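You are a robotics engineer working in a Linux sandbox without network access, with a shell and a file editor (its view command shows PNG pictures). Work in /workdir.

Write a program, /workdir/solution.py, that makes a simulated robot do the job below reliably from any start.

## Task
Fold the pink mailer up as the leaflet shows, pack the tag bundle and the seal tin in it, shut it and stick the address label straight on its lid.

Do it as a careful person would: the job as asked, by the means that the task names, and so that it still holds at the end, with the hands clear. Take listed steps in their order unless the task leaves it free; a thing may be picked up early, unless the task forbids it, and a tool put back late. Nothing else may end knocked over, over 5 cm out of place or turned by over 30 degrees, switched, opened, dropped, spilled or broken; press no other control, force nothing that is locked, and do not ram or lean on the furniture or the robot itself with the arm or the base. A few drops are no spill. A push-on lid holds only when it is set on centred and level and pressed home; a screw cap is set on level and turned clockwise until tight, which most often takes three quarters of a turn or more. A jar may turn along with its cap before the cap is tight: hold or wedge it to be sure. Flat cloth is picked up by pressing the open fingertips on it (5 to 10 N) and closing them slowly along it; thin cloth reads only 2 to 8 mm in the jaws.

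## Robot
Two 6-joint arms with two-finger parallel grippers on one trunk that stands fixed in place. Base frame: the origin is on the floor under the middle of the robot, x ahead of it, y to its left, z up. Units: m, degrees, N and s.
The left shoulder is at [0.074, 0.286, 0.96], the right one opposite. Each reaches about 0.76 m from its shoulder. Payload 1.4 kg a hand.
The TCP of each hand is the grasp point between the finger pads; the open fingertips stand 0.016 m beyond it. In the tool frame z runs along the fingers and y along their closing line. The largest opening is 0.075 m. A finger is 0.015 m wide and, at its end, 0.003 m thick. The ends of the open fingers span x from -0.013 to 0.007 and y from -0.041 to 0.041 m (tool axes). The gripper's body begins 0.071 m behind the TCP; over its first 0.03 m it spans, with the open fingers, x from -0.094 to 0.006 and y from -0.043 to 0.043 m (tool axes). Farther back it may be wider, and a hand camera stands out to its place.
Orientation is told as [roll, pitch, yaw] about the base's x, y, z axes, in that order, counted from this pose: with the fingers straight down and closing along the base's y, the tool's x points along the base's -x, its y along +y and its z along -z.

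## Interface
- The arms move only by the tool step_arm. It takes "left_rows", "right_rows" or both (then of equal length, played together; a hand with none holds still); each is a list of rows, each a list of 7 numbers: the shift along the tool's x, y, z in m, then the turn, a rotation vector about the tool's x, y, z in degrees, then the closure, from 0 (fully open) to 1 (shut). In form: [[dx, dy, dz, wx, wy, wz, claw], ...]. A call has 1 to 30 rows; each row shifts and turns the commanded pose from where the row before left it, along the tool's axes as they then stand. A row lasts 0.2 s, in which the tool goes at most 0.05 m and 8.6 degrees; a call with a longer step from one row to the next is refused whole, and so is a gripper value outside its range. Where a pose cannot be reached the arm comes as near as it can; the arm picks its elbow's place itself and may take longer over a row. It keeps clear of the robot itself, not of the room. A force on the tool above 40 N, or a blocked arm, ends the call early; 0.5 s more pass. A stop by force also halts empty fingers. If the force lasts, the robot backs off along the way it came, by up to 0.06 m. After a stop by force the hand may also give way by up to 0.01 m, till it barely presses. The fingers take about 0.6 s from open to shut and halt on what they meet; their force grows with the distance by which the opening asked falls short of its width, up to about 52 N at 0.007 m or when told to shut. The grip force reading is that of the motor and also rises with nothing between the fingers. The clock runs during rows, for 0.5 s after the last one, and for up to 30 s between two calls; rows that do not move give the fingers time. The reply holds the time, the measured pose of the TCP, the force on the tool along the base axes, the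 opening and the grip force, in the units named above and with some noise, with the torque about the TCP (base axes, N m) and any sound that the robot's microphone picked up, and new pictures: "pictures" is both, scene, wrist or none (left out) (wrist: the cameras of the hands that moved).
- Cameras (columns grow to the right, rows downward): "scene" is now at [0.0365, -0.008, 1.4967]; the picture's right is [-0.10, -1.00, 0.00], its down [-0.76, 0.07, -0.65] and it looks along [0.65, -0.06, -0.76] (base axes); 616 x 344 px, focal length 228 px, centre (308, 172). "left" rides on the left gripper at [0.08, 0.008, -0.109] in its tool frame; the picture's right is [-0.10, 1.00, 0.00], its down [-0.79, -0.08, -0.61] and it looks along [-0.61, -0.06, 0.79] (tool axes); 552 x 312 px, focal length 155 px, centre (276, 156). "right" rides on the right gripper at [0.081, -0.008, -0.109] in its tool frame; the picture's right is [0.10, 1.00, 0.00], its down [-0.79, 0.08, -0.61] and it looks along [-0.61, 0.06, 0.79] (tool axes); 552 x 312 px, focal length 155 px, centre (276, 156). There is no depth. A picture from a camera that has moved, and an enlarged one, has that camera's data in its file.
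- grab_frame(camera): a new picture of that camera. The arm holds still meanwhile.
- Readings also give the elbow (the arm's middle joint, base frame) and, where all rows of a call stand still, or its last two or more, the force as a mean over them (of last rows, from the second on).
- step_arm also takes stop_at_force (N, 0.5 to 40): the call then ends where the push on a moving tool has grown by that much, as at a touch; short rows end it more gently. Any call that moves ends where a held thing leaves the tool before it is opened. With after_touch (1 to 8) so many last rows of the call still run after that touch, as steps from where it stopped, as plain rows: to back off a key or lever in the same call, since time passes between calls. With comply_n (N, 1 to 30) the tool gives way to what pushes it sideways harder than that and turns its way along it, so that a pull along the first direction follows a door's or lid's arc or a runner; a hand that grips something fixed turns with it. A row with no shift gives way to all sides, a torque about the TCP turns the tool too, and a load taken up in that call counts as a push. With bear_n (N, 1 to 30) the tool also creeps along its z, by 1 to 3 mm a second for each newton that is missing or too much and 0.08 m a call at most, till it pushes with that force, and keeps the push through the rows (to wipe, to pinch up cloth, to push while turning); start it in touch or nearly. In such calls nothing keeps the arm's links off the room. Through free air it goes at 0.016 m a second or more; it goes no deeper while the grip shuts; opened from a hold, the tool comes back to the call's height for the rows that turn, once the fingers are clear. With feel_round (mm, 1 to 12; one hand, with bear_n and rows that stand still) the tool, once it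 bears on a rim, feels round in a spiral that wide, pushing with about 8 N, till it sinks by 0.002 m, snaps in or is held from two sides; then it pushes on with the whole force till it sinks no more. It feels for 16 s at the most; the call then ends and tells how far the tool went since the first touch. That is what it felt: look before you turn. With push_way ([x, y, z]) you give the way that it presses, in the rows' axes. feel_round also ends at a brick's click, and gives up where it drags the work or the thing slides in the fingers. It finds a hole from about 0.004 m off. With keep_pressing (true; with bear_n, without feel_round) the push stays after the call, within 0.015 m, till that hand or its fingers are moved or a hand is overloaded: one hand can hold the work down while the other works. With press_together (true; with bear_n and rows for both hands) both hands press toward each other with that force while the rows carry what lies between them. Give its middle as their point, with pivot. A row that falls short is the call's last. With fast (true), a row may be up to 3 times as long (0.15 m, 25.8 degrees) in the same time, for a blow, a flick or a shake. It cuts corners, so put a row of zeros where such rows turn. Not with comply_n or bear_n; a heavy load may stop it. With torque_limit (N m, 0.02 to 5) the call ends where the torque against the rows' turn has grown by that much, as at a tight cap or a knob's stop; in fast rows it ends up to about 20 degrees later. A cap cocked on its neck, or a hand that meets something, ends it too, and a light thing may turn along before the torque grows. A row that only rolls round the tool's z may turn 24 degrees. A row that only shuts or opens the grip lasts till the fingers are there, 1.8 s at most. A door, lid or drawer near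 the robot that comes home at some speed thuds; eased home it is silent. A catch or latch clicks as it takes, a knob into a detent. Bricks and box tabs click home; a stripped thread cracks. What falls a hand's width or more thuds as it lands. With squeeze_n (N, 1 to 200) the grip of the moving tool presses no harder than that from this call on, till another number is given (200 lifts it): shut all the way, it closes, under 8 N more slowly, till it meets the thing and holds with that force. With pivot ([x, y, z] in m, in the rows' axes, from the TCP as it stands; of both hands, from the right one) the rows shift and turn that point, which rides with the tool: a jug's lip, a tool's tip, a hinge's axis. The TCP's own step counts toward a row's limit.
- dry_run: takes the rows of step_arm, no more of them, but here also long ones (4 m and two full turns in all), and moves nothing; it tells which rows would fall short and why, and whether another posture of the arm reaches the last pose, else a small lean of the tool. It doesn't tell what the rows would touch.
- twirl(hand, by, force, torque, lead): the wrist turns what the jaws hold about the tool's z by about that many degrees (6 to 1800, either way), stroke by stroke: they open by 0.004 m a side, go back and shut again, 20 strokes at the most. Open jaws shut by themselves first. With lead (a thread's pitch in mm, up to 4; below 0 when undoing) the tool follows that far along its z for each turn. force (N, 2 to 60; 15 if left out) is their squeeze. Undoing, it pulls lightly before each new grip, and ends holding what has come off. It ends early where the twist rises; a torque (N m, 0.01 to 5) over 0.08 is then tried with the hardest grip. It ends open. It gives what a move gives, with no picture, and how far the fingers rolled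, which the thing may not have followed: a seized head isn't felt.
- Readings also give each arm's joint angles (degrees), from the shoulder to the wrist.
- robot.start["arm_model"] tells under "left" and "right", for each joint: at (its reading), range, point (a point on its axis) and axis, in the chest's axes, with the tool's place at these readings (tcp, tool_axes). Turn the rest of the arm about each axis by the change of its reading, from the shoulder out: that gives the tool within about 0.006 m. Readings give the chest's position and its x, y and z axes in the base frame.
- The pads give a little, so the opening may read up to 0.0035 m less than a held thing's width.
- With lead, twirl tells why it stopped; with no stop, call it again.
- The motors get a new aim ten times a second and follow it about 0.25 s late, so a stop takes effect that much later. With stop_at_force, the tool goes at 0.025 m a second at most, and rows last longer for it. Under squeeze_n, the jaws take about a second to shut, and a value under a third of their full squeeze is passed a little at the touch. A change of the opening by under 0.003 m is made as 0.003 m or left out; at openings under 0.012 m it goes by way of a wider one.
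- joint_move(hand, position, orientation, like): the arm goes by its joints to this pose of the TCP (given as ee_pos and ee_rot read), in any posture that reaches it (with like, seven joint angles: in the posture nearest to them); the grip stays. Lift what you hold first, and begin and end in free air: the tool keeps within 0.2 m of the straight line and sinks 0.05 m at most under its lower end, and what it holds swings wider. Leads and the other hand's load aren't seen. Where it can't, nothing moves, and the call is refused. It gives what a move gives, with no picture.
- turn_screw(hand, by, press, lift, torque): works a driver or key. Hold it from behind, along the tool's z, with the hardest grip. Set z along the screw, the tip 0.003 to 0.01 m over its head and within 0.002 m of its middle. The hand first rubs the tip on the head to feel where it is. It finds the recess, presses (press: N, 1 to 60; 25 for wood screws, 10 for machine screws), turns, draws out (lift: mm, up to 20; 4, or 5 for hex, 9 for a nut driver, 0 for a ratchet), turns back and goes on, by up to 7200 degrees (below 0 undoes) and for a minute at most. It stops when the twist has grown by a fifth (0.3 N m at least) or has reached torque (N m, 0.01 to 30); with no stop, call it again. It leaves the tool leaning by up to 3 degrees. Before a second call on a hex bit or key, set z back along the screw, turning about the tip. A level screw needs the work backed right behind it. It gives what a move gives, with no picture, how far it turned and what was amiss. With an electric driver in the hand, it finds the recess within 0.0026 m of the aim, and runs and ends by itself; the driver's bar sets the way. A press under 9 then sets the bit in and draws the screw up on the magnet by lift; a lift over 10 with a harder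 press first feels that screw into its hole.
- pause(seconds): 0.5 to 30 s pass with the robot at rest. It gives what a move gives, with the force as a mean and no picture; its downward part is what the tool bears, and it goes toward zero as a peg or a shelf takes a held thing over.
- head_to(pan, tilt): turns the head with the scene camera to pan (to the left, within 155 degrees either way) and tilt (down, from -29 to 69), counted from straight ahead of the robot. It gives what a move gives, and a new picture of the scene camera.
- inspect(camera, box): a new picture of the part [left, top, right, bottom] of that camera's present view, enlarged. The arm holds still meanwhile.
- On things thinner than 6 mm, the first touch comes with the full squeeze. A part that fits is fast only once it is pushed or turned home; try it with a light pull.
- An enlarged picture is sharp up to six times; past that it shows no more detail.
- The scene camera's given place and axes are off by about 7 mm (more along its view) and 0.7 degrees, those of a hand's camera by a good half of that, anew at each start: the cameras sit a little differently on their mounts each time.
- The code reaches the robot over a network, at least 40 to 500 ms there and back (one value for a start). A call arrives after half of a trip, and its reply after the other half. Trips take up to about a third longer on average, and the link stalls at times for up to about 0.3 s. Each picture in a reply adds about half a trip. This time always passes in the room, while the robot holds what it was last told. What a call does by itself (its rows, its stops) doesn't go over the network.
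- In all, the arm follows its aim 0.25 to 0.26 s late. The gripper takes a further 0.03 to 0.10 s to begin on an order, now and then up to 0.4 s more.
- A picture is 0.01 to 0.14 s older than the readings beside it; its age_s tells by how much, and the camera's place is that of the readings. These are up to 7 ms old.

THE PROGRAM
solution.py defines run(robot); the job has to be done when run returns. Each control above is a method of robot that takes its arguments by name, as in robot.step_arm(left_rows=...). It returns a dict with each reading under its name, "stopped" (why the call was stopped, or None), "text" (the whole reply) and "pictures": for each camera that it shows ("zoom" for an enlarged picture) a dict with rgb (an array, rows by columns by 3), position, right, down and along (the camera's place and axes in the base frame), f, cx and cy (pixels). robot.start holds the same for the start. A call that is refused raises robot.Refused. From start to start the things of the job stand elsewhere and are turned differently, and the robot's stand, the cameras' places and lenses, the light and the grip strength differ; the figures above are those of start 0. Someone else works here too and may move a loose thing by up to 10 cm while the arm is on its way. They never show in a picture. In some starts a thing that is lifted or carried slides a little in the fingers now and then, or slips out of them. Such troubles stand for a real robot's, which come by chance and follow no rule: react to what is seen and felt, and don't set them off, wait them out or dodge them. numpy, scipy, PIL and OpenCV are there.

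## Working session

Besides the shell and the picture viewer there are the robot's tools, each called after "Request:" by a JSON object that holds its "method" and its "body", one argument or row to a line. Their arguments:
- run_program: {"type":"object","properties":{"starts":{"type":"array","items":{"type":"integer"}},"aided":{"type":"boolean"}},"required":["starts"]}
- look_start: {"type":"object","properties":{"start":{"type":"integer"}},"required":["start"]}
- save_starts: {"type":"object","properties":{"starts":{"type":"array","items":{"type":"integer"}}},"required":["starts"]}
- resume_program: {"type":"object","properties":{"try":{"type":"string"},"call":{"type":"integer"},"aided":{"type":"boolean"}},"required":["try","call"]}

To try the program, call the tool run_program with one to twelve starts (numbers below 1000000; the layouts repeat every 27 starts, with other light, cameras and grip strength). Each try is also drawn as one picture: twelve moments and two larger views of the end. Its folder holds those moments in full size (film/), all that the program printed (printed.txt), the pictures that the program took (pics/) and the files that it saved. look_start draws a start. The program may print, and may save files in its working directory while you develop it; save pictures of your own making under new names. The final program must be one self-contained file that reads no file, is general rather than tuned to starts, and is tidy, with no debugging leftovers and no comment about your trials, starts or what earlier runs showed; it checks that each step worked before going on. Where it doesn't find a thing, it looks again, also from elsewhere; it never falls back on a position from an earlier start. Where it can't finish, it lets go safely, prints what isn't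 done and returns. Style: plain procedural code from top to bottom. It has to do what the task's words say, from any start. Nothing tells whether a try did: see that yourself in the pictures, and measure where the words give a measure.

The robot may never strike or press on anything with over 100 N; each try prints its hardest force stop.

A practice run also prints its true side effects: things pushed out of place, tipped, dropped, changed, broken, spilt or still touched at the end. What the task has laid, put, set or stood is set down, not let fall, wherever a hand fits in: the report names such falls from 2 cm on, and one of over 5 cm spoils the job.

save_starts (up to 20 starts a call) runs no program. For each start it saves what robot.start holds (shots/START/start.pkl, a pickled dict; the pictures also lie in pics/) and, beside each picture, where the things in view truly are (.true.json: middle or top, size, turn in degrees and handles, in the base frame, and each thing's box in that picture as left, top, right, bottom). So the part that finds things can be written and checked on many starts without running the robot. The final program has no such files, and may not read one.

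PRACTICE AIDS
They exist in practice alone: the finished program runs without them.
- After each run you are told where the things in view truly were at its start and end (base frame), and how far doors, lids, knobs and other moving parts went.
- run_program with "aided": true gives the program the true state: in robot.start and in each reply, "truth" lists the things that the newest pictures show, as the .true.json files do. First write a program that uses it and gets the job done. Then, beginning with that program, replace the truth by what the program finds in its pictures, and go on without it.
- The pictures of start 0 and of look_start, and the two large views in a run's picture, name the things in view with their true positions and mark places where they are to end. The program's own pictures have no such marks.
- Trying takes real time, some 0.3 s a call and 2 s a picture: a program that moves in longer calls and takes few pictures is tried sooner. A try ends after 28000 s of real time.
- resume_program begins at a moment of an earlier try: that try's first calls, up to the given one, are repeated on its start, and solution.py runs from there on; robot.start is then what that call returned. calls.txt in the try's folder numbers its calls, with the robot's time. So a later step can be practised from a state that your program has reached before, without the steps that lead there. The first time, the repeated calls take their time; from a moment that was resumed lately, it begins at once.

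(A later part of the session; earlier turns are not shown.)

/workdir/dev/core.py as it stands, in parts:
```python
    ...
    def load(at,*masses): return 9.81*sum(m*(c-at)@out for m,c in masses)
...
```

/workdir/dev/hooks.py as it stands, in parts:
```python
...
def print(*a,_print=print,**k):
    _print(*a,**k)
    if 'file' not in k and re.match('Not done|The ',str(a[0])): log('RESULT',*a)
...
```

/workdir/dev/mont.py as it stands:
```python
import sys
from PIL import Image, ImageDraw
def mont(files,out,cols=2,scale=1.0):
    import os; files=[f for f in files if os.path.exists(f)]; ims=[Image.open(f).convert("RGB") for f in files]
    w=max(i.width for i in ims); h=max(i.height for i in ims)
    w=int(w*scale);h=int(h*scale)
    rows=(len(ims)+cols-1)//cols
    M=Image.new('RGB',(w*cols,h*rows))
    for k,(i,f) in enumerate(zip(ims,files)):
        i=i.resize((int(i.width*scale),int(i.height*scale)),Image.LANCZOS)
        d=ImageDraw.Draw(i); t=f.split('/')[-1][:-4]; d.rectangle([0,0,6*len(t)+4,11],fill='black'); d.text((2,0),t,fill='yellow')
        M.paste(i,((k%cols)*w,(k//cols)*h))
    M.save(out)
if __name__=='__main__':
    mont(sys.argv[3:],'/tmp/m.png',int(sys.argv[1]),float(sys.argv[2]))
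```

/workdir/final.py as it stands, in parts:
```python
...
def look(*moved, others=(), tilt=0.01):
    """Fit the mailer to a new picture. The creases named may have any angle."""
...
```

```bash
cd /workdir; cat src/j_pack.py
```

```text
#= Packing
# Each of the goods: width, length, the height of what is seen of it, and its x in the mailer.
GOODS={'tag bundle':(0.042,0.076,0.015,-35),'seal tin':(0.05,0.05,0.017,26)}
# How far in front of the label the goods are laid out on the board.
ROW={'tag bundle':0.09,'seal tin':0.167}
def is_inside(point): return (np.abs((point-S['box']['p'])@S['box']['R'])[:2]<[0.075,0.05]).all()
def ground(point):
    """The height of the board, the mailer's base or the desk at a place."""
    return BOARD_TOP if on_board(point) else DESK+CARD*is_inside(point)
def on_ground(point): return np.r_[point[:2],ground(point)]
def sight(name,cam,centre,half):
    """Find one of the goods in a picture, from which the label and the empty mailer are blacked out."""
    rgb=np.array(cam['rgb']); corners=placed(S['label'],block((-33,33),(-45,45),[0])); looks='packed '+name if is_inside(centre) and 'tag' in name else name
    if ((corners-cam['p'])@cam['R'][:,2]).min()>0.03: cv2.fillConvexPoly(rgb,cv2.convexHull(project(cam,corners).astype('i4')),0)
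    if not is_inside(centre): rgb[silhouette(frames(S['box']),cam)>0]=0
    for reach in (half,0.02):
        thing=locate(looks,dict(cam,rgb=rgb),on_ground(centre)+GOODS[name][2]*Z,reach); centre=thing['p']
    log_sight(name,cam,thing)
    return dict(thing,p=on_ground(centre))
def note_label(cam,half):
    """Look for the label on its feeder; that it has moved is believed only on a clear sight."""
    before=S['label']; label=locate('label',cam,before['p'],half); log_sight('address label',cam,label)
    same=np.linalg.norm(label['p']-before['p'])<0.035 and abs(heading(before['R'].T@label['R']))<15; found=label['score']>(1 if same else 1.35)
    if found: place_feeder(label)
    return found
def note_goods(name,cam):
    """Look for a thing where it was last seen, then in its place on the board, then around both."""
    places=[S['goods'][name]['p']] if name in S['goods'] else []
    for half,centre in [(half,centre) for half in (0.03,0.13) for centre in places+[placed(S['label'],-ROW[name]*Y)]]:
        thing=sight(name,cam,centre,half)
        if thing['score']>0.65: S['goods'][name]=thing; return True
    return False
def overlook(wanted):
    """Look down on the board from the right hand, until the wanted thing has been seen."""
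    if is_parked('right'): note_label(snapshot(S['label']['p'],0.16),0.11)
    board=placed(S['label'],np.array([0,-0.06,-0.05]))
    for stance in viewpoints('right',board,3,14):
        travel('right',stance,0.04); cam=seen_by('right'); seen={'label':note_label(cam,0.03)}
        for name in GOODS:
            if name in S['packed']: continue
            seen[name]=note_goods(name,cam)
        if seen['label'] and seen[wanted]: return True
def seek(name):
    """Look for a thing on the board, then around it, then on the way to the mailer."""
    if overlook(name): return
    park(); board=placed(S['label'],-0.1*Y)*[1,1,0]+DESK*Z
    for centre in (board,(board+S['box']['p'])/2,S['box']['p']):
        thing=sight(name,snapshot(centre,0.22),centre,0.18)
        if thing['score']>0.65: S['goods'][name]=thing; return
    raise RuntimeError('cannot find the '+name)
def goods_balls(name,thing):
    outline=np.pad(LOOKS[name][1][0][2],((0,0),(0,1)))
    return thinned(thick(placed(thing,np.linspace(outline,np.roll(outline,1,0),7).reshape(-1,3))+0.012*Z,0.003))
def besides(name): return np.concatenate([goods_balls(*good) for good in S['goods'].items() if good[0]!=name]+[raised(card(S['box'])),S['room']])
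def tried_before(tips,axes):
    """A cost for stances like those that did not work."""
    return sum(8*(np.linalg.norm(tips-tip,axis=1)<0.03)*(axes[:,:,2]@R[:,2]>0.94) for tip,R,*_ in S['tried'])
def graspings(hand,name,thing,claw,shift):
    """Stances that take a thing by its width, this far along its length, and what they cost."""
    oblong=LOOKS[name][0]>1; yaws=[a+b for a in (0,180) for b in range(-16,17,8)] if oblong else range(0,360,15)
    choices=np.array([(yaw,slope,lean) for yaw in yaws for slope in (-10,-5,0,5,10) for lean in np.arange(-52.5,53,7.5)])
    axes=thing['R']@Rotation.from_euler('ZXY',choices,degrees=True).as_matrix()@DOWN; along=thing['R'][:,0]*np.sign(np.cos(np.radians(choices[:,:1])))
    tips=thing['p']+shift*along+(0.003 if oblong else 0.011)*axes[:,:,2]*[1,1,0]+(0.0015-(fingertips(claw)@axes[:,2].T).min(0))[:,None]*Z
    cost=(choices[:,1]/(6 if oblong else 4))**2+(choices[:,2]/60)**2+oblong*(wrapped(choices[:,0],180)/15)**2+shortfall(-axes[:,2]@unit([-0.5,0,0.87]),0.7)/3
    fine=reachable(hand,tips,axes)>1; tips,axes,cost=tips[fine],axes[fine],(cost+tried_before(tips,axes))[fine]; things=thinned(besides(name)); things=things[np.linalg.norm(things[:,:3]-thing['p'],axis=1)<0.35]
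    if fine.any(): cost+=np.max([trouble(hand,tips+up*Z,axes,claw,things,0.013) for up in (0,0.03,0.08)],0)+0.5*shortfall(gap(hand,tips,axes,claw,S['feeder']),0.025)
    # What lies under the label cannot be lifted without touching its glue.
    return tips,axes,cost+3*shortfall(cdist(goods_balls(name,thing)[:,:2],S['sticky'][:,:2]).min(),0.016)
def berth(name):
    """How the thing is to lie in the mailer: at its usual x, or else where there is room."""
    width,_,_,usual=GOODS[name]; taken=np.concatenate([NOTHING]+[goods_balls(other,S['goods'][other]) for other in S['packed']])
    places=[spot(S['box'],'base',x,0,0.75) for x in [side*(usual+more) for more in range(0,23,3) for side in (1,-1)]]
    return dict(p=max(places,key=lambda place:min(cdist([place[:2]],taken[:,:2]).min(initial=1),width/2+0.009)),R=S['box']['R']@turn(Z,90))
def holds(name):
    """The hands, each with the places along a thing's length at which it may take it."""
    return [(hand,shift) for hand in HANDS for shift in ((-0.016,0,0.016) if LOOKS[name][0]>1 else (0,))]
def awkwardness(name,thing): return min(graspings(hand,name,thing,closure(GOODS[name][0]+0.016),shift)[2].min(initial=99) for hand,shift in holds(name))
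def plan_transfer(name,goals):
    """The hand and the stances that take a thing to one of these goals, nearly level."""
    width,length,*_=GOODS[name]; claw=closure(width+0.016); options=[]
    for hand,shift in holds(name):
        picks=graspings(hand,name,S['goods'][name],claw,shift)
        for goal in goals if len(picks[2]) else ():
            ends=graspings(hand,name,goal,closure(width+0.007),shift); slant=cdist(picks[1][:,2],ends[1][:,2]); cost=2*picks[2][:,None]+ends[2]+(slant*length/0.01)**2+abs(shift)*60
            if not cost.size: continue
            i,j=np.unravel_index(cost.argmin(),cost.shape); placing=ends[0][j]+slant[i,j]*(length/2+abs(shift))*Z,ends[1][j],1
            options.append((cost[i,j],(transfer,hand,(picks[0][i],picks[1][i],claw),placing,goal)))
    return cheapest(options)
def open_places(name):
    """A few roomy places on the desk, near the right arm, where a thing can be gripped afresh."""
    points=grid((0.45,-0.2),0.21,0.03,DESK).reshape(-1,3); things=besides(name); room=np.minimum(cdist(points[:,:2],things[:,:2]).min(1),space(planar(points))+0.05)
    cost=shortfall(room,0.14)+shortfall(inside_edge(points),0.13)+10*np.abs(np.abs(planar(points-shoulder('right')))-0.47); chosen=[]
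    for point in points[np.argsort(cost)[:30]]:
        if all(np.linalg.norm(point-other)>0.08 for other in chosen): chosen.append(point)
    return [dict(p=point,R=turn(Z,np.degrees(np.angle(planar(point-shoulder('right'))))+yaw)) for point in chosen[:3] for yaw in (0,-50,50)[:3 if LOOKS[name][0]>1 else 1]]
def shunned(name): return thinned(np.r_[besides(name),thick(S['sticky'],0.009)])
def hoverings(tips,axes):
    """Places over a stance from which to come down: straight above it, or farther and farther back."""
    return [tips+0.055*way/np.linalg.norm(way,axis=-1,keepdims=True) for way in [Z-share*axes[...,2] for share in (0,1,3)]]
def plan_shove(name):
    """The hand and stances that push a thing by its side, or drag it by its top, to where it is easier to take."""
    thing=S['goods'][name]; things=shunned(name); low=things[things[:,2]<BOARD_TOP+0.03,:2]; own=goods_balls(name,thing); oblong=LOOKS[name][0]>1; options=[]
    for ahead in [thing['R']@turn(Z,angle)[:,0] for angle in range(0,360,45)]:
        half=((own[:,:3]-thing['p'])@ahead).max(); square=np.abs(ahead@thing['R']).max()>0.9
        for length in (0.03,0.06,0.13):
            goal=dict(thing,p=on_ground(thing['p']+length*ahead)); swept=np.concatenate([own[:,:2]+far*ahead[:2] for far in (length/2,length)])
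            if cdist(swept,low).min()<min(0.015,cdist(own[:,:2],low).min()-0.003) or inside_edge(goal['p'])<0.07: continue
            behind=[on_ground(thing['p']+(max(far,0)-half-0.012)*ahead)+(min(far,0)+0.012)*ahead+0.005*Z for far in np.linspace(-0.018,length-0.004,7)]
            ways=[(behind,own,0)] if square or not oblong else []
            leads=[lead for lead in np.outer((0,-0.019,0.019),thing['R'][:,0]) if oblong and lead@ahead>-0.001]
            ways+=[([on_ground(thing['p']+far*ahead)+lead+0.017*Z for far in np.linspace(0,length,7)],NOTHING,4) for lead in leads]
            cost,stances=cheapest([plan_slide(hand,*way,things) for hand in HANDS for way in ways])
            if cost<32: options.append((max(cost,3*cost-22)+2*awkwardness(name,goal)+30*length+4,(shove,*stances,goal)))
    return cheapest(options)
def plan_slide(hand,path,beside,force,things):
    """The shut fingertips' way along a path, coming down beside some things and bearing down with force."""
    lowest=(CORNERS@STANCES[:,2].T).min(0); tips=np.array(path)[:,None]-lowest[:,None]*Z
    # Only steep fingers meet a top with their pads, which grip it.
    steep=(STANCES[:,2,2]<-0.75)&((np.r_[FINGER[6:9],FINGER[6:9]*[1,-1,1]]@STANCES[:,2].T).min(0)>lowest+0.01)
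    fine=(reachable(hand,np.r_[tips,tips[:1]+0.025*Z],STANCES)>3).all(0)&(steep|(not force)); tips,axes=tips[:,fine],STANCES[fine]
    if not fine.any(): return np.inf,None
    above=np.min([trouble(hand,row,axes,1,things,0.016) for row in hoverings(tips[0],axes)],0)
    cost=np.max([above]+[trouble(hand,row,axes,1,things,0.016) for row in (tips[0]+0.022*Z,*tips[::3],tips[-1]+0.05*Z)],0)+1+axes[:,2,2]
    cost+=3*shortfall(gap(hand,tips[0],axes,1,beside+[0,0,0.005,0]),0.009)+tried_before(tips[0],axes)/2; k=cost.argmin()
    return cost[k],(hand,[(tip,axes[k],1,-force*Z) for tip in tips[:,k]])
def plan_step(name):
    """The next thing to do: pack the thing, set it down where it can be gripped afresh, or push it."""
    cost,plan=plan_transfer(name,[berth(name)]); log('direct %.1f'%cost)
    if cost>22: more,relay=plan_transfer(name,open_places(name)); cost,plan=cheapest([(cost,plan),(more+6,relay)]); log('relay %.1f'%more)
    if cost>30:
        more,push=plan_shove(name); log('shove %.1f now %.1f'%(more,2*awkwardness(name,S['goods'][name])))
        if more<2*awkwardness(name,S['goods'][name]): return push
    return affordable((cost,plan),'pack the '+name,90)
def land(hand,name,stance,force):
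    """Set the hand down at a thing as its own camera sees it; how far off the stance that is, or None if it was moved."""
    above=cheapest([(trouble(hand,tip,*stance[1:3],shunned(name),0.016)+k,tip) for k,tip in enumerate(hoverings(*stance[:2]))])[1]
    def arrive(): park(OTHER[hand]); travel(hand,(above,*stance[1:3])); settle(hand,2)
    def touch(off):
        start=(stance[0]+off,*stance[1:3]); go(hand,lifted_by(start,0.023)); settle(hand)
        return off+Z*touch_down(hand,start,force)
    arrive(); cam=seen_by(hand); before=S['goods'][name]; thing=sight(name,cam,before['p'],0.12); seen=thing['score']>0.75
    # The label may hide the thing from here, and a flat view tells its distance poorly.
    off=(thing['p']-before['p'])*seen; ray=unit(before['p']-cam['p']); sideways=(off-ray*(off@ray))*[1,1,0]
    if np.linalg.norm(off)>0.03 or np.linalg.norm(sideways)>0.018:
        S['goods'][name]=thing; seek(name); seen=False; sideways=np.zeros(3)
        if np.linalg.norm(S['goods'][name]['p']-before['p'])>0.012: return None
        arrive()
    S['tried'].append(stance); first=touch(sideways)
    # The touch tells how high the camera truly was, and so how far off the thing lies.
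    more=seen*(off-sideways+ray*first[2]/ray[2])*[1,1,0]; far=np.linalg.norm(more); log('land',sideways*1000,more*1000)
    if far<0.005 or first[2]>0.008: return first
    go(hand,lifted_by((stance[0]+first,*stance[1:3]),0.02))
    return touch(first+more*min(1,0.02/far)+Z*max(0,-0.012-first[2]))
def shove(name,hand,way,goal):
    push=way[0][3]; ahead=unit((way[-1][0]-way[0][0])*[1,1,0]); before=S['goods'][name]['p']
    off=land(hand,name,way[0],-push[2]) if push.any() else land(hand,name,lifted_by(way[0],-0.005),2)
    if off is None: return
    log_peek(); way=[(tip+off,R,1,push-0.4*push[2]*ahead) for tip,R,*_ in way]
    follow(hand,way+way[-1:]*3,3,push.any()); log_lag(hand,'shove'); log_peek(); tip,R,*_=way[-1]
    go(hand,[(tip-0.008*ahead*(not push.any())+height*Z,R,1) for height in (0.004,0.05)]); S['goods'][name]=goal; seek(name)
    if np.linalg.norm(S['goods'][name]['p']-before)>0.02: S['tried'].pop()
def check_load(hand,name):
    log('load',name,opening(hand))
    if opening(hand)<0.004: S[hand]['load']=None
    if not -0.012<opening(hand)-GOODS[name][0]<0.008: raise RuntimeError('the %s is not in the jaws'%name)
def transfer(name,hand,picking,placing,goal):
    tip,R,claw=picking; off=land(hand,name,picking,3); ajar=closure(GOODS[name][0]+0.007)
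    if off is None: return
    if off[2]>0.008: raise RuntimeError('a finger came down on something')
    S[hand]['load']=picking=(tip+np.minimum(off,[1,1,0]),R,claw); go(hand,(None,None,1,-2*Z),hold=8,squeeze_n=25); check_load(hand,name); S['tried'].pop(); log_peek()
    go(hand,[(*picking[:2],1),lifted_by(picking,0.08,1)],step=0.015); check_load(hand,name); check_mailer()
    travel(hand,lifted_by(placing,0.09),0.05); go(hand,lifted_by(placing,0.07)); settle(hand,2); check_load(hand,name)
    if touch_down(hand,placing,2,0.01)>0.019: raise RuntimeError('the %s met something'%name)
    log_peek(); go(hand,(None,None,ajar),hold=3); S[hand]['load']=None; S['goods'][name]=goal
    go(hand,lifted_by(placing,0.08,ajar),step=0.015,squeeze_n=200)
    return is_inside(goal['p'])
def pack(name):
    for other in list(S['packed']): is_packed(other)
    seek(name)
    for _ in range(8):
        action,*plan=plan_step(name)
        if action(name,*plan): return
    raise RuntimeError('the %s could not be lined up'%name)
def is_packed(name):
    box=S['box']; thing=sight(name,snapshot(box['p'],0.12),box['p'],0.06)
    if thing['score']>0.5 and is_inside(thing['p']): S['goods'][name]=thing; S['packed'].add(name)
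    return name in S['packed']
def pack_up():
    for name in GOODS: step(name[:3],insist,'pack the '+name,lambda:is_packed(name),at_home,pack,name)
```

```bash
cd /workdir; sed -n '/#### tag/,/#### wleft/p' runs/105_start158/log.txt | cut -c1-190 | head -70; ls runs/105_start158 | grep '^v[45]' | tr '\n' ' '
```

```text
[374] #### tag  t=862 real=1486
[375]   sight tag bundle [353. 139. 766.] 92 0.04 (array([ 588., -210.,  768.]), 122.0, 0)
[375] == pack the tag bundle
[376]   sight address label [ 509. -273.  834.] 120 1.45 (array([ 511., -257.,  834.]), 122.0, 0)
[379]   sight address label [ 509. -279.  834.] 122 1.26 (array([ 511., -257.,  834.]), 122.0, 0)
[379]   sight tag bundle [ 586. -237.  774.] 120 1.03 (array([ 588., -210.,  768.]), 122.0, 0)
[379]   sight seal tin [ 648. -198.  776.] 0 1.72 (array([ 653., -169.,  767.]), 122.0, 0)
[379] direct 39.1
[379] relay 10.8
[379] pack the tag bundle cost 16.8
[385]   sight tag bundle [ 587. -235.  774.] 122 1.10 (array([ 588., -210.,  768.]), 122.0, 0)
[389] touch right -5
[389] land [ 1.021  1.902 -0.   ] [ 0.221 -1.017 -0.   ]
[390] load tag bundle 0.0435
[391] load tag bundle 0.0435
[392] poor look 0.64 T(369 163 751 -80 t0)  lid ?/-10 LG 12
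[392]   look (384 149 -81 t0) 0.64 T(369 163 751 -80 t0)  lid ?/-10 LG 12
[396] load tag bundle 0.0435
[397] touch right -2
[399] direct 3.1
[399] pack the tag bundle cost 3.1
[406]   sight tag bundle [ 423. -148.  765.] 153 1.04 (array([ 413., -127.,  759.]), 156.0, 0)
[409] touch left 0
[409] land [ 0.193 -6.562  0.   ] [ 2.592 -1.328  0.   ]
[410] load tag bundle 0.0414
[411] load tag bundle 0.0414
[412]   look (385 147 -80 t0) 0.72 T(369 163 751 -80 t0)  lid -12 LG ?/12
[416] load tag bundle 0.0414
[417] touch left -3
[421] poor look 0.62 T(369 163 751 -80 t0)  lid -12 LG 12
[422]   look (383 149 -81 t0) 0.62 T(369 163 751 -80 t0)  lid -12 LG 12
[423]   sight tag bundle [372. 181. 766.] 14 0.90 (array([352., 192., 761.]), -162.0, 0)
[423] #### sea  t=950 real=1597
[424]   sight seal tin [286.  52. 767.] 0 0.00 (array([ 653., -169.,  767.]), 122.0, 0)
[424] == pack the seal tin
[425]   sight tag bundle [372. 181. 766.] 14 0.90 (array([352., 192., 761.]), -162.0, 0)
[426]   sight address label [ 509. -273.  834.] 120 1.50 (array([ 511., -257.,  834.]), 122.0, 0)
[429]   sight address label [ 509. -278.  834.] 122 1.29 (array([ 511., -257.,  834.]), 122.0, 0)
[429]   sight seal tin [ 648. -197.  776.] 0 1.72 (array([ 653., -169.,  767.]), 122.0, 0)
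[429] direct 6.4
[429] pack the seal tin cost 6.4
[434]   sight seal tin [ 645. -196.  776.] 0 1.31 (array([ 653., -169.,  767.]), 122.0, 0)
[438] touch right -7
[438] land [-1.169  0.658 -0.   ] [ 6.661 -1.245 -0.   ]
[442] touch right 0
[443] load seal tin 0.049
[444] load seal tin 0.049
[445] poor look 0.64 T(369 163 751 -80 t0)  lid ?/-10 LG ?/16
[445]   look (384 149 -81 t0) 0.64 T(369 163 751 -80 t0)  lid ?/-10 LG ?/16
[450] load seal tin 0.049
[451] touch right -3
[456] poor look 0.59 T(369 163 751 -80 t0)  lid -12 LG 12
[457]   look (383 149 -82 t0) 0.59 T(369 163 751 -80 t0)  lid -12 LG 12
[458]   sight seal tin [389. 115. 768.] 0 1.66 (array([377., 128., 760.]), -124.0, 0)
[458] #### wleft  t=1007 real=1668
v406_031_sight.jpg v412_032_look.jpg v422_033_look.jpg v423_034_sight.jpg v424_035_sight.jpg v425_036_sight.jpg v426_037_sight.jpg v429_038_sight.jpg v429_039_sight.jpg v434_040_sight.jpg v445_041_look.jpg v457_042_look.jpg v458_043_sight.jpg v475_044_look.jpg v493_045_look.jpg v506_046_look.jpg v516_047_look.jpg v523_048_look.jpg v541_049_look.jpg v558_050_look.jpg v579_051_look.jpg 
```

```bash
cd /workdir; sed -n '/#### sea/,/#### wleft/p' runs/105_start134/log.txt | cut -c1-190 | tail -12; ls runs/105_start134 | grep '^v[67]' | tr '\n' ' '; python3 - <<'P'
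import re,glob,numpy as np,pickle
for d in sorted(glob.glob('/workdir/runs/10[345]_start*/')):
    out=[]
    for f in sorted(glob.glob(d+'look*.pkl'),key=lambda f:int(re.findall(r'look(\d+)',f)[0])):
        D=pickle.load(open(f,'rb')); T={t['name']:t for t in D['truth']}; m=T.get('pink mailer')
        if not m: continue
        a=np.radians(m['yaw']); R=np.array([[np.cos(a),-np.sin(a)],[np.sin(a),np.cos(a)]]); s=''
        for n in ('tag bundle','seal tin'):
            if n in T:
                r=(np.array(T[n]['centre'][:2])-m['centre'][:2])@R*1000
                if abs(r[0])<85 and abs(r[1])<57: s+='%s(%d,%d%s)'%(n[0],*r,',%d'%((T[n]['yaw']-m['yaw'])%180-90) if n[0]=='t' else '')
        if s and (not out or s!=out[-1]): out.append(s)
    if out: print(d[14:-1],' '.join(out[:1]+out[1:][-3:]))
P
```

```text
[644] touch right 0
[645] load seal tin 0.0487
[646] load seal tin 0.0487
[647] poor look 0.61 T(398 149 751 -81 t0)  lid ?/-12 LG ?/17
[647]   look (382 148 -81 t0) 0.61 T(398 149 751 -81 t0)  lid ?/-12 LG ?/17
[647] route 173
[652] load seal tin 0.0487
[653] touch right 0
[658] poor look 0.59 T(398 149 751 -81 t0)  lid -12 LG 12/17
[659]   look (382 148 -81 t0) 0.59 T(398 149 751 -81 t0)  lid -12 LG 12/17
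[660]   sight seal tin [388.  97. 768.] 0 1.42 (array([403.,  97., 760.]), 164.0, 0)
[660] #### wleft  t=1484 real=2289
v603_134_sight.jpg v603_135_sight.jpg v608_136_sight.jpg v624_137_look.jpg v625_138_sight.jpg v626_139_sight.jpg v627_140_sight.jpg v630_141_sight.jpg v630_142_sight.jpg v636_143_sight.jpg v647_144_look.jpg v659_145_look.jpg v660_146_sight.jpg v677_147_look.jpg v695_148_look.jpg v708_149_look.jpg v719_150_look.jpg v726_151_look.jpg v745_152_look.jpg v769_153_look.jpg v792_154_look.jpg 103_start108 t(-29,16,3) t(-29,17,2)s(36,1) t(-29,17,2)s(37,1) t(-28,16,2)s(38,0)
103_start109 t(-33,-5,6) t(-31,0,6)s(22,-1) t(-30,0,6)s(22,-1) t(-30,0,7)s(22,-1)
103_start110 t(-36,-2,9) t(-37,1,8)s(35,5) t(-37,1,9)s(35,5) t(-36,0,9)s(36,6)
103_start111 t(-33,-1,12) t(-32,-1,11)s(28,0) t(-32,-2,12)s(28,0) t(-33,-1,12)s(26,0)
103_start112 t(-32,-11,3) t(-33,-10,5)s(45,0) t(-32,-9,5)s(45,0) t(-32,-10,5)s(45,0)
103_start113 t(-29,0,5) t(-29,0,5)s(36,0) t(-29,0,6)s(35,0) t(-28,0,5)s(35,0)
103_start115 t(-32,-4,12) t(-32,-4,12)s(30,-1) t(-32,-4,12)s(31,-1) t(-32,-4,12)s(31,-2)
103_start116 t(-28,-15,4) t(-28,-14,5)s(22,-1) t(-28,-13,5)s(22,-1) t(-28,-12,5)s(22,-1)
103_start117 t(-33,6,3) t(-34,7,4)s(25,2) t(-34,7,4)s(25,1) t(-33,8,4)s(25,2)
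104_start120 t(-28,4,7)
104_start121 t(-34,-2,6) t(-34,0,5)s(17,-3) t(-33,0,6)s(17,-3) t(-34,0,6)s(16,-3)
104_start122 t(-36,-13,1) t(-37,-11,1)s(24,1) t(-37,-10,1)s(23,2) t(-37,-10,2)s(23,2)
104_start123 t(-30,-5,4) t(-28,0,4)s(37,2) t(-28,0,4)s(37,3) t(-28,-1,4)s(37,3)
104_start124 t(-22,-15,18) s(37,1) s(36,2) s(37,1)
104_start125 t(-35,1,5) t(-34,1,6)s(22,-1) t(-34,1,5)s(22,-2) t(-34,1,5)s(23,-1)
104_start127 t(-35,9,5) t(-37,14,6)s(20,7) t(-36,15,6)s(20,7) t(-37,15,6)s(19,7)
104_start128 t(-37,0,6) t(-36,1,6)s(29,2) t(-37,0,7)s(28,3) t(-36,0,7)s(28,3)
105_start133 t(-29,-3,15) t(-29,0,14)s(24,3) t(-29,-1,15)s(24,3) t(-29,0,15)s(24,3)
105_start134 t(-22,-14,9) t(-21,-14,9)s(50,0) t(-22,-13,9)s(49,0) t(-19,-5,4)s(47,0)
105_start141 t(-34,0,7) s(24,-3) s(24,-2) s(25,-3)
105_start145 t(-33,-2,10) t(-33,4,9)s(18,2) t(-33,4,9)s(19,2) t(-33,3,10)s(19,2)
105_start146 t(-32,-9,11) t(-32,-10,11)s(28,-4) t(-33,-10,11)s(28,-5) t(-33,-10,10)s(28,-4)
105_start147 t(-29,2,2) s(21,0) s(20,0) s(21,1)
105_start149 t(-35,-13,8) t(-35,-11,7)s(22,0) t(-36,-10,7)s(22,0) t(-35,-10,7)s(22,0)
105_start153 t(-31,10,-2) t(-32,12,-3)s(28,3) t(-32,12,-3)s(27,4) t(-32,12,-2)s(27,4)
105_start157 t(-29,0,3) t(-30,-6,4)s(31,-1) t(-30,-5,4)s(31,-1) t(-30,-6,4)s(32,-1)
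105_start158 t(-31,-11,8) t(-31,-14,8)s(36,-29) t(-32,-15,8)s(35,-30) t(-32,-15,8)s(36,-29)
```

```bash
cd /workdir; python3 - <<'P'
import re,glob,numpy as np,pickle
for d in ['/workdir/runs/105_start158/','/workdir/runs/105_start134/']:
    for f in sorted(glob.glob(d+'look*.pkl')+glob.glob(d+'sight*.pkl'),key=lambda f:int(re.findall(r'(\d+)\.pkl',f)[0])):
        D=pickle.load(open(f,'rb')); T={t['name']:t for t in D['truth']}; m=T.get('pink mailer')
        if not m: continue
        a=np.radians(m['yaw']); R=np.array([[np.cos(a),-np.sin(a)],[np.sin(a),np.cos(a)]]); s=''
        for n in ('tag bundle','seal tin'):
            if n in T:
                r=(np.array(T[n]['centre'][:2])-m['centre'][:2])@R*1000
                if abs(r[0])<85 and abs(r[1])<57: s+='%s(%d,%d,z%d,t%s%s)'%(n[0],*r,T[n]['centre'][2]*1000,T[n]['tilt'],',%d'%((T[n]['yaw']-m['yaw'])%360-90) if n[0]=='t' else '')
        if s: print(f[-20:],m['yaw'],s)
P
grep -i 'moved\|someone\|side effect\|slid' runs/105_start158/printed.txt | head; python3 dev/mont.py 2 1 runs/105_start158/v458_043_sight.jpg runs/105_start158/v516_047_look.jpg runs/105_start134/v660_146_sight.jpg runs/105_start134/v719_150_look.jpg
```

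```text
start158/look422.pkl -80.0 t(-31,-11,z761,t0,188)
tart158/sight423.pkl -80.0 t(-31,-11,z761,t0,188)
tart158/sight424.pkl -80.0 t(-31,-11,z761,t0,188)
tart158/sight425.pkl -80.0 t(-31,-11,z761,t0,188)
tart158/sight426.pkl -80.0 t(-31,-11,z761,t0,188)
tart158/sight429.pkl -80.0 t(-31,-11,z761,t0,188)
tart158/sight434.pkl -80.0 t(-31,-11,z761,t0,188)
start158/look445.pkl -80.0 t(-31,-11,z761,t0,188)
start158/look457.pkl -80.0 t(-31,-11,z761,t0,188)s(35,1,z760,t0)
tart158/sight458.pkl -80.0 t(-31,-11,z761,t0,188)s(35,1,z760,t0)
start158/look475.pkl -80.0 t(-32,-11,z761,t0,188)s(34,1,z760,t0)
start158/look493.pkl -79.0 t(-32,-11,z761,t0,188)s(34,1,z760,t0)
start158/look506.pkl -140.0 t(-31,-11,z761,t0,188)s(36,1,z760,t0)
start158/look516.pkl 178.0 t(-32,-12,z761,t0,189)s(34,2,z760,t0)
start158/look523.pkl 178.0 t(-32,-15,z761,t0,189)s(35,0,z761,t0)
start158/look541.pkl 179.0 t(-31,-14,z761,t0,188)s(36,0,z760,t0)
start158/look558.pkl 180.0 t(-32,-14,z761,t0,188)s(35,0,z760,t0)
start158/look579.pkl -179.0 t(-32,-14,z761,t0,189)s(35,0,z760,t0)
start158/look602.pkl -178.0 t(-32,-15,z761,t0,188)s(36,-29,z760,t0)
start158/look625.pkl -177.0 t(-32,-15,z761,t0,188)s(35,-28,z760,t0)
start158/look648.pkl -176.0 t(-32,-15,z761,t0,189)s(36,-29,z760,t0)
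start158/look670.pkl -174.0 t(-31,-14,z761,t0,188)s(36,-29,z760,t0)
start158/look693.pkl -173.0 t(-32,-15,z761,t0,188)s(35,-30,z760,t0)
start158/look713.pkl -173.0 t(-32,-15,z761,t0,188)s(36,-29,z760,t0)
start158/look736.pkl -172.0 t(-32,-15,z761,t0,188)s(36,-29,z760,t0)
start134/look577.pkl -81.0 t(-22,-14,z761,t0,9)
tart134/sight578.pkl -81.0 t(-22,-14,z761,t0,9)
tart134/sight579.pkl -81.0 t(-22,-14,z761,t0,9)
tart134/sight580.pkl -81.0 t(-22,-14,z761,t0,9)
tart134/sight581.pkl -81.0 t(-22,-14,z761,t0,9)
tart134/sight584.pkl -81.0 t(-22,-14,z761,t0,9)
tart134/sight590.pkl -81.0 t(-22,-14,z761,t0,9)
tart134/sight603.pkl -81.0 t(-22,-14,z761,t0,9)
tart134/sight608.pkl -81.0 t(-22,-14,z761,t0,9)
start134/look624.pkl -81.0 t(-22,-14,z761,t0,9)
tart134/sight625.pkl -81.0 t(-22,-14,z761,t0,9)
tart134/sight626.pkl -81.0 t(-22,-14,z761,t0,9)
tart134/sight627.pkl -81.0 t(-22,-14,z761,t0,9)
tart134/sight630.pkl -81.0 t(-22,-14,z761,t0,9)
tart134/sight636.pkl -81.0 t(-22,-14,z761,t0,9)
start134/look647.pkl -81.0 t(-22,-14,z761,t0,9)
start134/look659.pkl -81.0 t(-22,-14,z761,t0,9)s(52,-3,z760,t0)
tart134/sight660.pkl -81.0 t(-22,-14,z761,t0,9)s(52,-3,z760,t0)
start134/look677.pkl -82.0 t(-22,-13,z761,t0,10)s(52,-1,z760,t0)
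start134/look695.pkl -81.0 t(-22,-13,z761,t0,9)s(52,-2,z760,t0)
start134/look708.pkl -143.0 t(-21,-13,z761,t0,10)s(52,-1,z760,t0)
start134/look719.pkl 175.0 t(-22,-11,z761,t0,10)s(53,0,z760,t0)
start134/look726.pkl 176.0 t(-22,-11,z761,t0,9)s(52,-1,z760,t0)
start134/look745.pkl 174.0 t(-21,-12,z761,t0,9)s(50,0,z760,t0)
start134/look769.pkl 175.0 t(-22,-11,z761,t0,9)s(50,0,z760,t0)
start134/look792.pkl -167.0 t(-21,-14,z761,t0,9)s(50,0,z760,t0)
start134/look815.pkl -167.0 t(-21,-14,z761,t0,9)s(50,0,z760,t0)
start134/look829.pkl -167.0 t(-21,-14,z761,t0,9)s(50,0,z760,t0)
start134/look846.pkl -167.0 t(-22,-13,z761,t0,9)s(49,0,z760,t0)
start134/look862.pkl -167.0 t(-22,-13,z761,t0,9)s(49,0,z760,t0)
start134/look876.pkl -167.0 t(-22,-13,z761,t0,9)s(49,0,z760,t0)
start134/look899.pkl -158.0 t(-19,-5,z761,t0,4)s(47,0,z760,t0)
```

View /tmp/m.png

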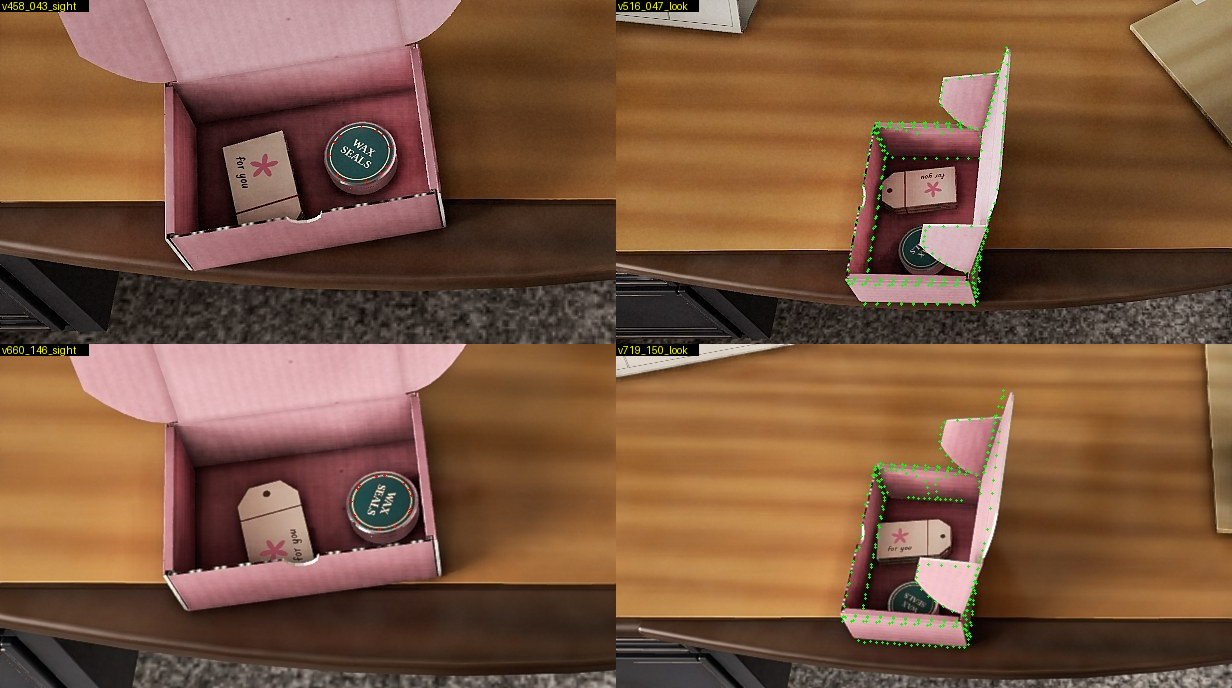

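```bash
cd /workdir; sed -n '/#### wleft/,/#### label/p' runs/105_start141/log.txt | cut -c1-200 | grep -v 'poor' | sed 's/^\[\([0-9]*\)\] */\1 /' | head -120
```

```text
529 #### wleft  t=1157 real=1809
529 == fold the left wing
529 pair 0.6+0.1
529 fold the left wing cost 0.7
534 grip right front [ 0.02  -0.088  0.   ] opening 0.0016
540 bend left lag [-2 -6  0] push 2.9
549 look (421 143 -86 t0) 0.64 T(406 155 751 -84 t0)  lid -20 LG 92
549 #### wright  t=1209 real=1915
549 == fold the right wing
549 pair 0.4+0.3
549 fold the right wing cost 0.7
553 grip left front [-0.02  -0.088  0.   ] opening 0.0016
559 bend right lag [ 5 -6 -1] push 2.9
567 look (424 144 -86 t0) 0.65 T(408 157 751 -84 t0)  lid -26/-22 RG ?/75 LG 92
567 == fold the right wing
567 pair 1.4+0.0
567 fold the right wing cost 1.5
571 grip left base [-0.083  0.     0.032] opening 0.0058
577 bend right lag [  1 -11  -1] push 2.9
584 look (424 145 -87 t0) 0.66 T(408 158 751 -85 t0)  lid -26/-22 RG ?/93 LG 92
584 #### lid  t=1308 real=2136
584 == crease the lid
584 == move the mailer into place
584 move the mailer cost 4.0
588 grip right front [ 0.025 -0.088  0.   ] opening 0.0016
595 look (426 171 -145 t0) 0.70 T(410 184 751 -143 t0)  lid ?/-24 RG ?/92 LG 92
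595 == move the mailer into place
595 move the mailer cost 0.0
599 grip left front [-0.025 -0.088  0.   ] opening 0.0013
606 look (421 192 176 t0) 0.62 T(405 205 751 178 t0)  lid -26 RG 90 LG ?/96
610 lid left lag [-1 -3 -1] push 0.0
611 look (422 191 177 t0) 0.49 T(406 206 752 179 t1)  lid 49/54 tuck 4/0 RG 90 LG 92/96
611 !! reach right [0.42  0.164 0.902] -23.598373935144078 0.06667973736969776
612 !! reach right [0.421 0.179 0.871] -24.101653251366795 0.06277448149801187
613 STOP ["right hand out of reach, approached as far as the arm can: row 1 (row 1: the arm can't take that pose from this posture; short by 0.017 m and 0.0 degrees)"]
613 SNAG crease the lid : the arms were stopped: out of reach
616 !! reach right [0.404 0.148 0.895] -3.8784532663068583 0.06830793920336184
622 look (427 308 -172 t0) 0.65 T(408 324 751 -170 t0)  lid 28 RG 90 LG 92/96
622 == crease the lid
622 == move the mailer into place
622 move the mailer cost 40.1
622 SNAG move the mailer into place : found no room to move the mailer
623 look (427 308 -172 t0) 0.67 T(408 324 751 -170 t0)  lid 28 RG 90 LG 92/97
623 == move the mailer into place
623 move the mailer cost 40.8
627 grip left front [ 0.025 -0.088  0.   ] opening 0.0013
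634 look (421 190 176 t0) 0.65 T(406 205 751 178 t0)  lid 27 RG 90 LG 92/97
639 lid left lag [ 5 -2 -5] push 0.0
640 look (422 191 176 t0) 0.58 T(406 206 752 178 t1)  lid 54 RG 90/93 LG 92/97
640 !! reach right [0.421 0.165 0.902] -23.59015271837275 0.06667670326073591
641 !! reach right [0.422 0.179 0.871] -24.129689427720315 0.06277001349544728
644 !! reach right [0.422 0.179 0.811] -13.694331110232284 0.05571506233619968
644 !! reach right [0.422 0.179 0.811] -13.694331110232284 0.05571506233619968
644 !! reach right [0.422 0.179 0.811] -13.694331110232284 0.05571506233619968
644 !! reach right [0.422 0.179 0.811] -13.694331110232284 0.05571506233619968
644 !! reach right [0.422 0.179 0.811] -13.694331110232284 0.05571506233619968
644 !! reach right [0.422 0.179 0.811] -13.694331110232284 0.05571506233619968
644 !! reach right [0.422 0.179 0.811] -13.694331110232284 0.05571506233619968
644 !! reach right [0.422 0.179 0.811] -13.694331110232284 0.05571506233619968
644 !! reach right [0.422 0.179 0.811] -13.694331110232284 0.05571506233619968
644 !! reach right [0.422 0.179 0.811] -13.694331110232284 0.05571506233619968
645 hold right lag [-16 -12   6] push 8.0
653 !! reach right [0.422 0.179 0.811] -13.694331110232284 0.05571506233619968
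653 !! reach right [0.42  0.146 0.883] -8.61697080675512 0.06504693919662938
657 look (423 191 177 t0) 0.70 T(408 206 751 178 t0)  lid 55 tuck 40 RG 90/97 LG 92/97
657 #### curl  t=1475 real=2412
657 == tuck the lid in
660 !! reach right [0.425 0.111 0.793] -24.853769969273486 0.05341493910298941
662 !! reach right [0.419 0.121 0.76 ] -23.637992724490143 0.04787347046823032
665 !! reach right [0.419 0.121 0.752] -23.250306805703282 0.03987347046823031
665 !! reach right [0.42  0.136 0.752] -31.359829179393618 0.03987347046823031
665 !! reach right [0.42  0.136 0.752] -31.359829179393618 0.03987347046823031
665 !! reach right [0.42  0.136 0.752] -31.359829179393618 0.03987347046823031
665 !! reach right [0.42  0.136 0.752] -31.359829179393618 0.03987347046823031
665 !! reach right [0.42  0.136 0.752] -31.359829179393618 0.03987347046823031
667 curl left lag [-3 -8  3] push 3.1
670 !! reach right [0.42  0.136 0.752] -31.359829179393618 0.03987347046823031
670 !! reach right [0.433 0.112 0.827] -35.41797345217208 0.05729220849585078
674 look (419 153 177 t0) 0.69 T(405 167 751 179 t0)  lid 55/51 tuck 43 RG 90 LG 92/98
677 !! reach right [0.421 0.072 0.793] -5.468111665156972 0.05382089689841348
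678 !! reach right [0.415 0.083 0.76 ] -3.6399092927579924 0.04787347046823032
681 !! reach right [0.415 0.083 0.752] -3.251111642974114 0.03987347046823031
681 !! reach right [0.416 0.098 0.752] -10.464879294126362 0.03987347046823031
681 !! reach right [0.416 0.098 0.752] -10.464879294126362 0.03987347046823031
681 !! reach right [0.416 0.098 0.752] -10.464879294126362 0.03987347046823031
681 !! reach right [0.416 0.098 0.752] -10.464879294126362 0.03987347046823031
681 !! reach right [0.416 0.098 0.752] -10.464879294126362 0.03987347046823031
683 tuck left lag [ 0 -2  2] push 1.5
684 tuck left lag [ 1 -6 -1] push 2.5
685 tuck left lag [ 1 -9 -1] push 2.5
686 tuck left lag [ 1 -5  1] push 2.2
687 tuck left lag [ 1 -5  1] push 1.8
688 tuck left lag [1 5 7] push 1.0
689 tuck left lag [2 5 6] push 2.0
690 tuck left lag [ 3  5 -2] push 4.0
691 tuck left lag [ 3  5 -1] push 8.0
692 !! reach right [0.416 0.098 0.752] -10.464879294126362 0.03987347046823031
692 !! reach right [0.43  0.073 0.827] -15.923642438464158 0.057854669070087704
696 look (419 145 177 t0) 0.73 T(405 159 751 179 t0)  lid 55 tuck 43 RG 90/97 LG 92/98
696 == tuck the lid in
699 !! reach right [0.421 0.065 0.793] -1.9075541934293283 0.06039332518626924
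703 !! reach right [0.416 0.09  0.752] -6.663508767444459 0.0398734704682302
703 !! reach right [0.416 0.09  0.752] -6.663508767444459 0.0398734704682302
703 !! reach right [0.416 0.09  0.752] -6.663508767444459 0.0398734704682302
703 !! reach right [0.416 0.09  0.752] -6.663508767444459 0.0398734704682302
703 !! reach right [0.416 0.09  0.752] -6.663508767444459 0.0398734704682302
705 curl left lag [ 0 -7  3] push 3.1
708 !! reach right [0.416 0.09  0.752] -6.663508767444459 0.0398734704682302
708 !! reach right [0.429 0.066 0.827] -12.333451417665886 0.05796610235509255
712 look (417 136 177 t0) 0.70 T(403 151 751 179 t0)  lid 55/50 tuck 56 RG 90 LG ?/98
719 !! reach right [0.414 0.081 0.752] -1.9685647149488061 0.03987347046823031
719 !! reach right [0.414 0.081 0.752] -1.9685647149488061 0.03987347046823031
719 !! reach right [0.414 0.081 0.752] -1.9685647149488061 0.03987347046823031
719 !! reach right [0.414 0.081 0.752] -1.9685647149488061 0.03987347046823031
719 !! reach right [0.414 0.081 0.752] -1.9685647149488061 0.03987347046823031
721 tuck left lag [-1  0  0] push 1.5
722 tuck left lag [-2  4 -3] push 2.5
723 tuck left lag [-2  4 -1] push 2.5
724 tuck left lag [-2  5  2] push 2.2
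725 tuck left lag [-1  3  3] push 1.8
```

```bash
cd /workdir; for d in runs/10[345]_start*/; do grep -q 'LABEL' $d/log.txt || continue; echo -n "$(basename $d) "; grep 'pinch \(left\|right\) \[\|LABEL\|askew' $d/log.txt | sed 's/^\[[0-9]*\] *//; s/LABEL //; s/\. / /g; s/\.\]/]/g; s/\.0 / /g; s/  */ /g; s/ 0\.8[0-9]*$//; s/\[[-0-9.]* [-0-9. ]*\]$//; s/ None//' | tr '\n' '|' | cut -c1-260; echo; done
```

```text
103_start108 pinch right [-20 0 1] |held [17 -5 89] yaw -3 tilt 25 [0.82, 0.859]|laid [16 -1 63] yaw -3 tilt 5 [0.806, 0.821]|askew 2.307855392535828|end [15 1 57] yaw -3 tilt 2 [0.806, 0.81]|

103_start109 pinch right [-40 0 1] |held [ 27 -9 108] yaw -7 tilt 39 [0.828, 0.891]|laid [23 2 69] yaw -6 tilt 19 [0.807, 0.834]|askew 1.7635887914612454|end [27 6 57] yaw -2 tilt 2 [0.806, 0.81]|

103_start110 pinch right [-90 0 1] |held [ 16 -12 106] yaw 2 tilt 31 [0.838, 0.875]|laid [18 -1 63] yaw 2 tilt 0 [0.81, 0.819]|askew 3.5061552804064036|end [18 -1 57] yaw 2 tilt 2 [0.806, 0.81]|

103_start111 pinch left [ 0 0 -1] |held [19 2 94] yaw -1 tilt 25 [0.828, 0.862]|laid [19 -1 63] yaw -1 tilt 2 [0.809, 0.818]|askew 0.17818854172841725|end [18 -1 57] yaw -1 tilt 2 [0.806, 0.81]|

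103_start112 pinch right [-90 -10 1] |held [ 20 -10 112] yaw 0 tilt 30 [0.845, 0.881]|laid [20 2 62] yaw 0 tilt 4 [0.806, 0.82]|askew 0.16750465123050162|end [21 3 57] yaw 0 tilt 2 [0.806, 0.81]|

103_start113 pinch right [-40 0 1] |held [16 -9 96] yaw -4 tilt 34 [0.819, 0.874]|laid [14 -2 64] yaw 3 tilt 2 [0.806, 0.824]|askew 2.5208371683617656|end [14 -1 57] yaw 2 tilt 2 [0.806, 0.81]|

103_start115 pinch left [ 0 0 -1] |held [19 -1 91] yaw -2 tilt 25 [0.824, 0.859]|laid [16 -4 61] yaw -1 tilt 2 [0.807, 0.817]|askew 0.6808582999630346|end [16 -5 57] yaw -1 tilt 2 [0.806, 0.81]|

103_start116 pinch left [ 0 0 -1] |held [19 -1 92] yaw -1 tilt 25 [0.826, 0.86]|laid [18 -2 61] yaw 0 tilt 4 [0.807, 0.817]|askew 0.01914006298849813|end [17 -3 57] yaw 0 tilt 2 [0.806, 0.81]|

103_start117 pinch right [-40 0 1] |held [ 22 -10 100] yaw -6 tilt 39 [0.819, 0.883]|laid [16 -6 68] yaw -5 tilt 18 [0.806, 0.833]|askew 1.2944297881350906|end [17 -2 57] yaw -1 tilt 2 [0.806, 0.81]|

104_start121 pinch right [-40 0 1] |held [15 -9 99] yaw -9 tilt 41 [0.817, 0.883]|laid [13 1 66] yaw 2 tilt 2 [0.806, 0.828]|askew 3.0676136872372695|end [13 2 57] yaw 2 tilt 2 [0.806, 0.81]|

104_start123 pinch right [-65 0 1] |held [ 19 -5 106] yaw -6 tilt 33 [0.832, 0.881]|laid [19 3 65] yaw 0 tilt 2 [0.808, 0.823]|askew 0.031203570030356786|end [18 3 57] yaw 0 tilt 2 [0.806, 0.81]|

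104_start124 pinch right [90 0 -1] |held [ 19 21 110] yaw 0 tilt 39 [0.84, 0.882]|laid [19 1 62] yaw 0 tilt 2 [0.807, 0.819]|askew 1.4782373456043558|end [20 1 57] yaw 0 tilt 2 [0.806, 0.81]|

104_start125 pinch right [-20 0 1] |held [20 -8 92] yaw 0 tilt 24 [0.824, 0.862]|laid [19 -5 63] yaw 0 tilt 6 [0.806, 0.821]|askew 1.919974605218215|end [19 -4 57] yaw 1 tilt 2 [0.806, 0.81]|

104_start127 pinch right [-20 0 1] |held [22 -1 94] yaw -1 tilt 25 [0.825, 0.864]|laid [20 3 63] yaw -1 tilt 6 [0.807, 0.822]|askew|end [20 5 57] yaw -2 tilt 2 [0.806, 0.81]|

104_start128 pinch right [-65 0 1] |held [19 -7 98] yaw -5 tilt 33 [0.824, 0.874]|laid [18 1 63] yaw 1 tilt 2 [0.806, 0.822]|askew 1.0221966254475774|end [19 1 57] yaw 1 tilt 2 [0.806, 0.81]|

105_start133 pinch left [20 0 -1] |held [22 2 97] yaw 1 tilt 24 [0.829, 0.867]|laid [20 -2 64] yaw 1 tilt 6 [0.807, 0.822]|askew 1.3441542491549683|end [20 -3 57] yaw 0 tilt 2 [0.806, 0.81]|

105_start141 pinch right [-65 0 1] |held [ 17 -10 99] yaw -3 tilt 33 [0.826, 0.874]|laid [17 -3 63] yaw 3 tilt 2 [0.806, 0.821]|askew 3.0096730088772574|end [17 -2 57] yaw 3 tilt 2 [0.806, 0.81]|

105_start145 pinch left [ 0 0 -1] |held [16 -0 93] yaw 0 tilt 25 [0.827, 0.862]|laid [16 -2 63] yaw 0 tilt 1 [0.809, 0.819]|askew 1.1859060903088618|end [16 -4 57] yaw 1 tilt 2 [0.806, 0.81]|

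105_start146 pinch right [90 0 -1] |held [ 21 17 109] yaw -2 tilt 38 [0.839, 0.88]|laid [17 -1 62] yaw -1 tilt 2 [0.806, 0.819]|askew 1.324650030999237|end [18 -1 57] yaw -1 tilt 2 [0.806, 0.81]|

105_start147 pinch right [-40 0 1] |held [ 18 -11 104] yaw -7 tilt 40 [0.823, 0.887]|laid [17 2 66] yaw 4 tilt 2 [0.806, 0.827]|askew 4.676388736107128|end [18 4 57] yaw 4 tilt 2 [0.806, 0.81]|

105_start149 pinch right [20 0 1] |held [24 -4 92] yaw 2 tilt 25 [0.824, 0.862]|laid [28 -1 63] yaw 3 tilt 5 [0.806, 0.821]|askew 4.462299807352508|end [28 1 57] yaw 3 tilt 2 [0.806, 0.81]|

105_start153 pinch right [-20 0 1] |held [22 -8 87] yaw 1 tilt 25 [0.819, 0.858]|laid [21 -5 62] yaw 1 tilt 6 [0.806, 0.82]|askew 0.4858636983560416|end [19 -4 57] yaw 1 tilt 2 [0.806, 0.81]|

105_start157 pinch right [-40 0 1] |held [ 20 -23 103] yaw -10 tilt 48 [0.816, 0.891]|laid [20 -6 68] yaw 6 tilt 2 [0.806, 0.831]|askew 6.2297387155146|end [20 -2 57] yaw 6 tilt 2 [0.806, 0.81]|RESULT The label is 6 degrees askew.|
```

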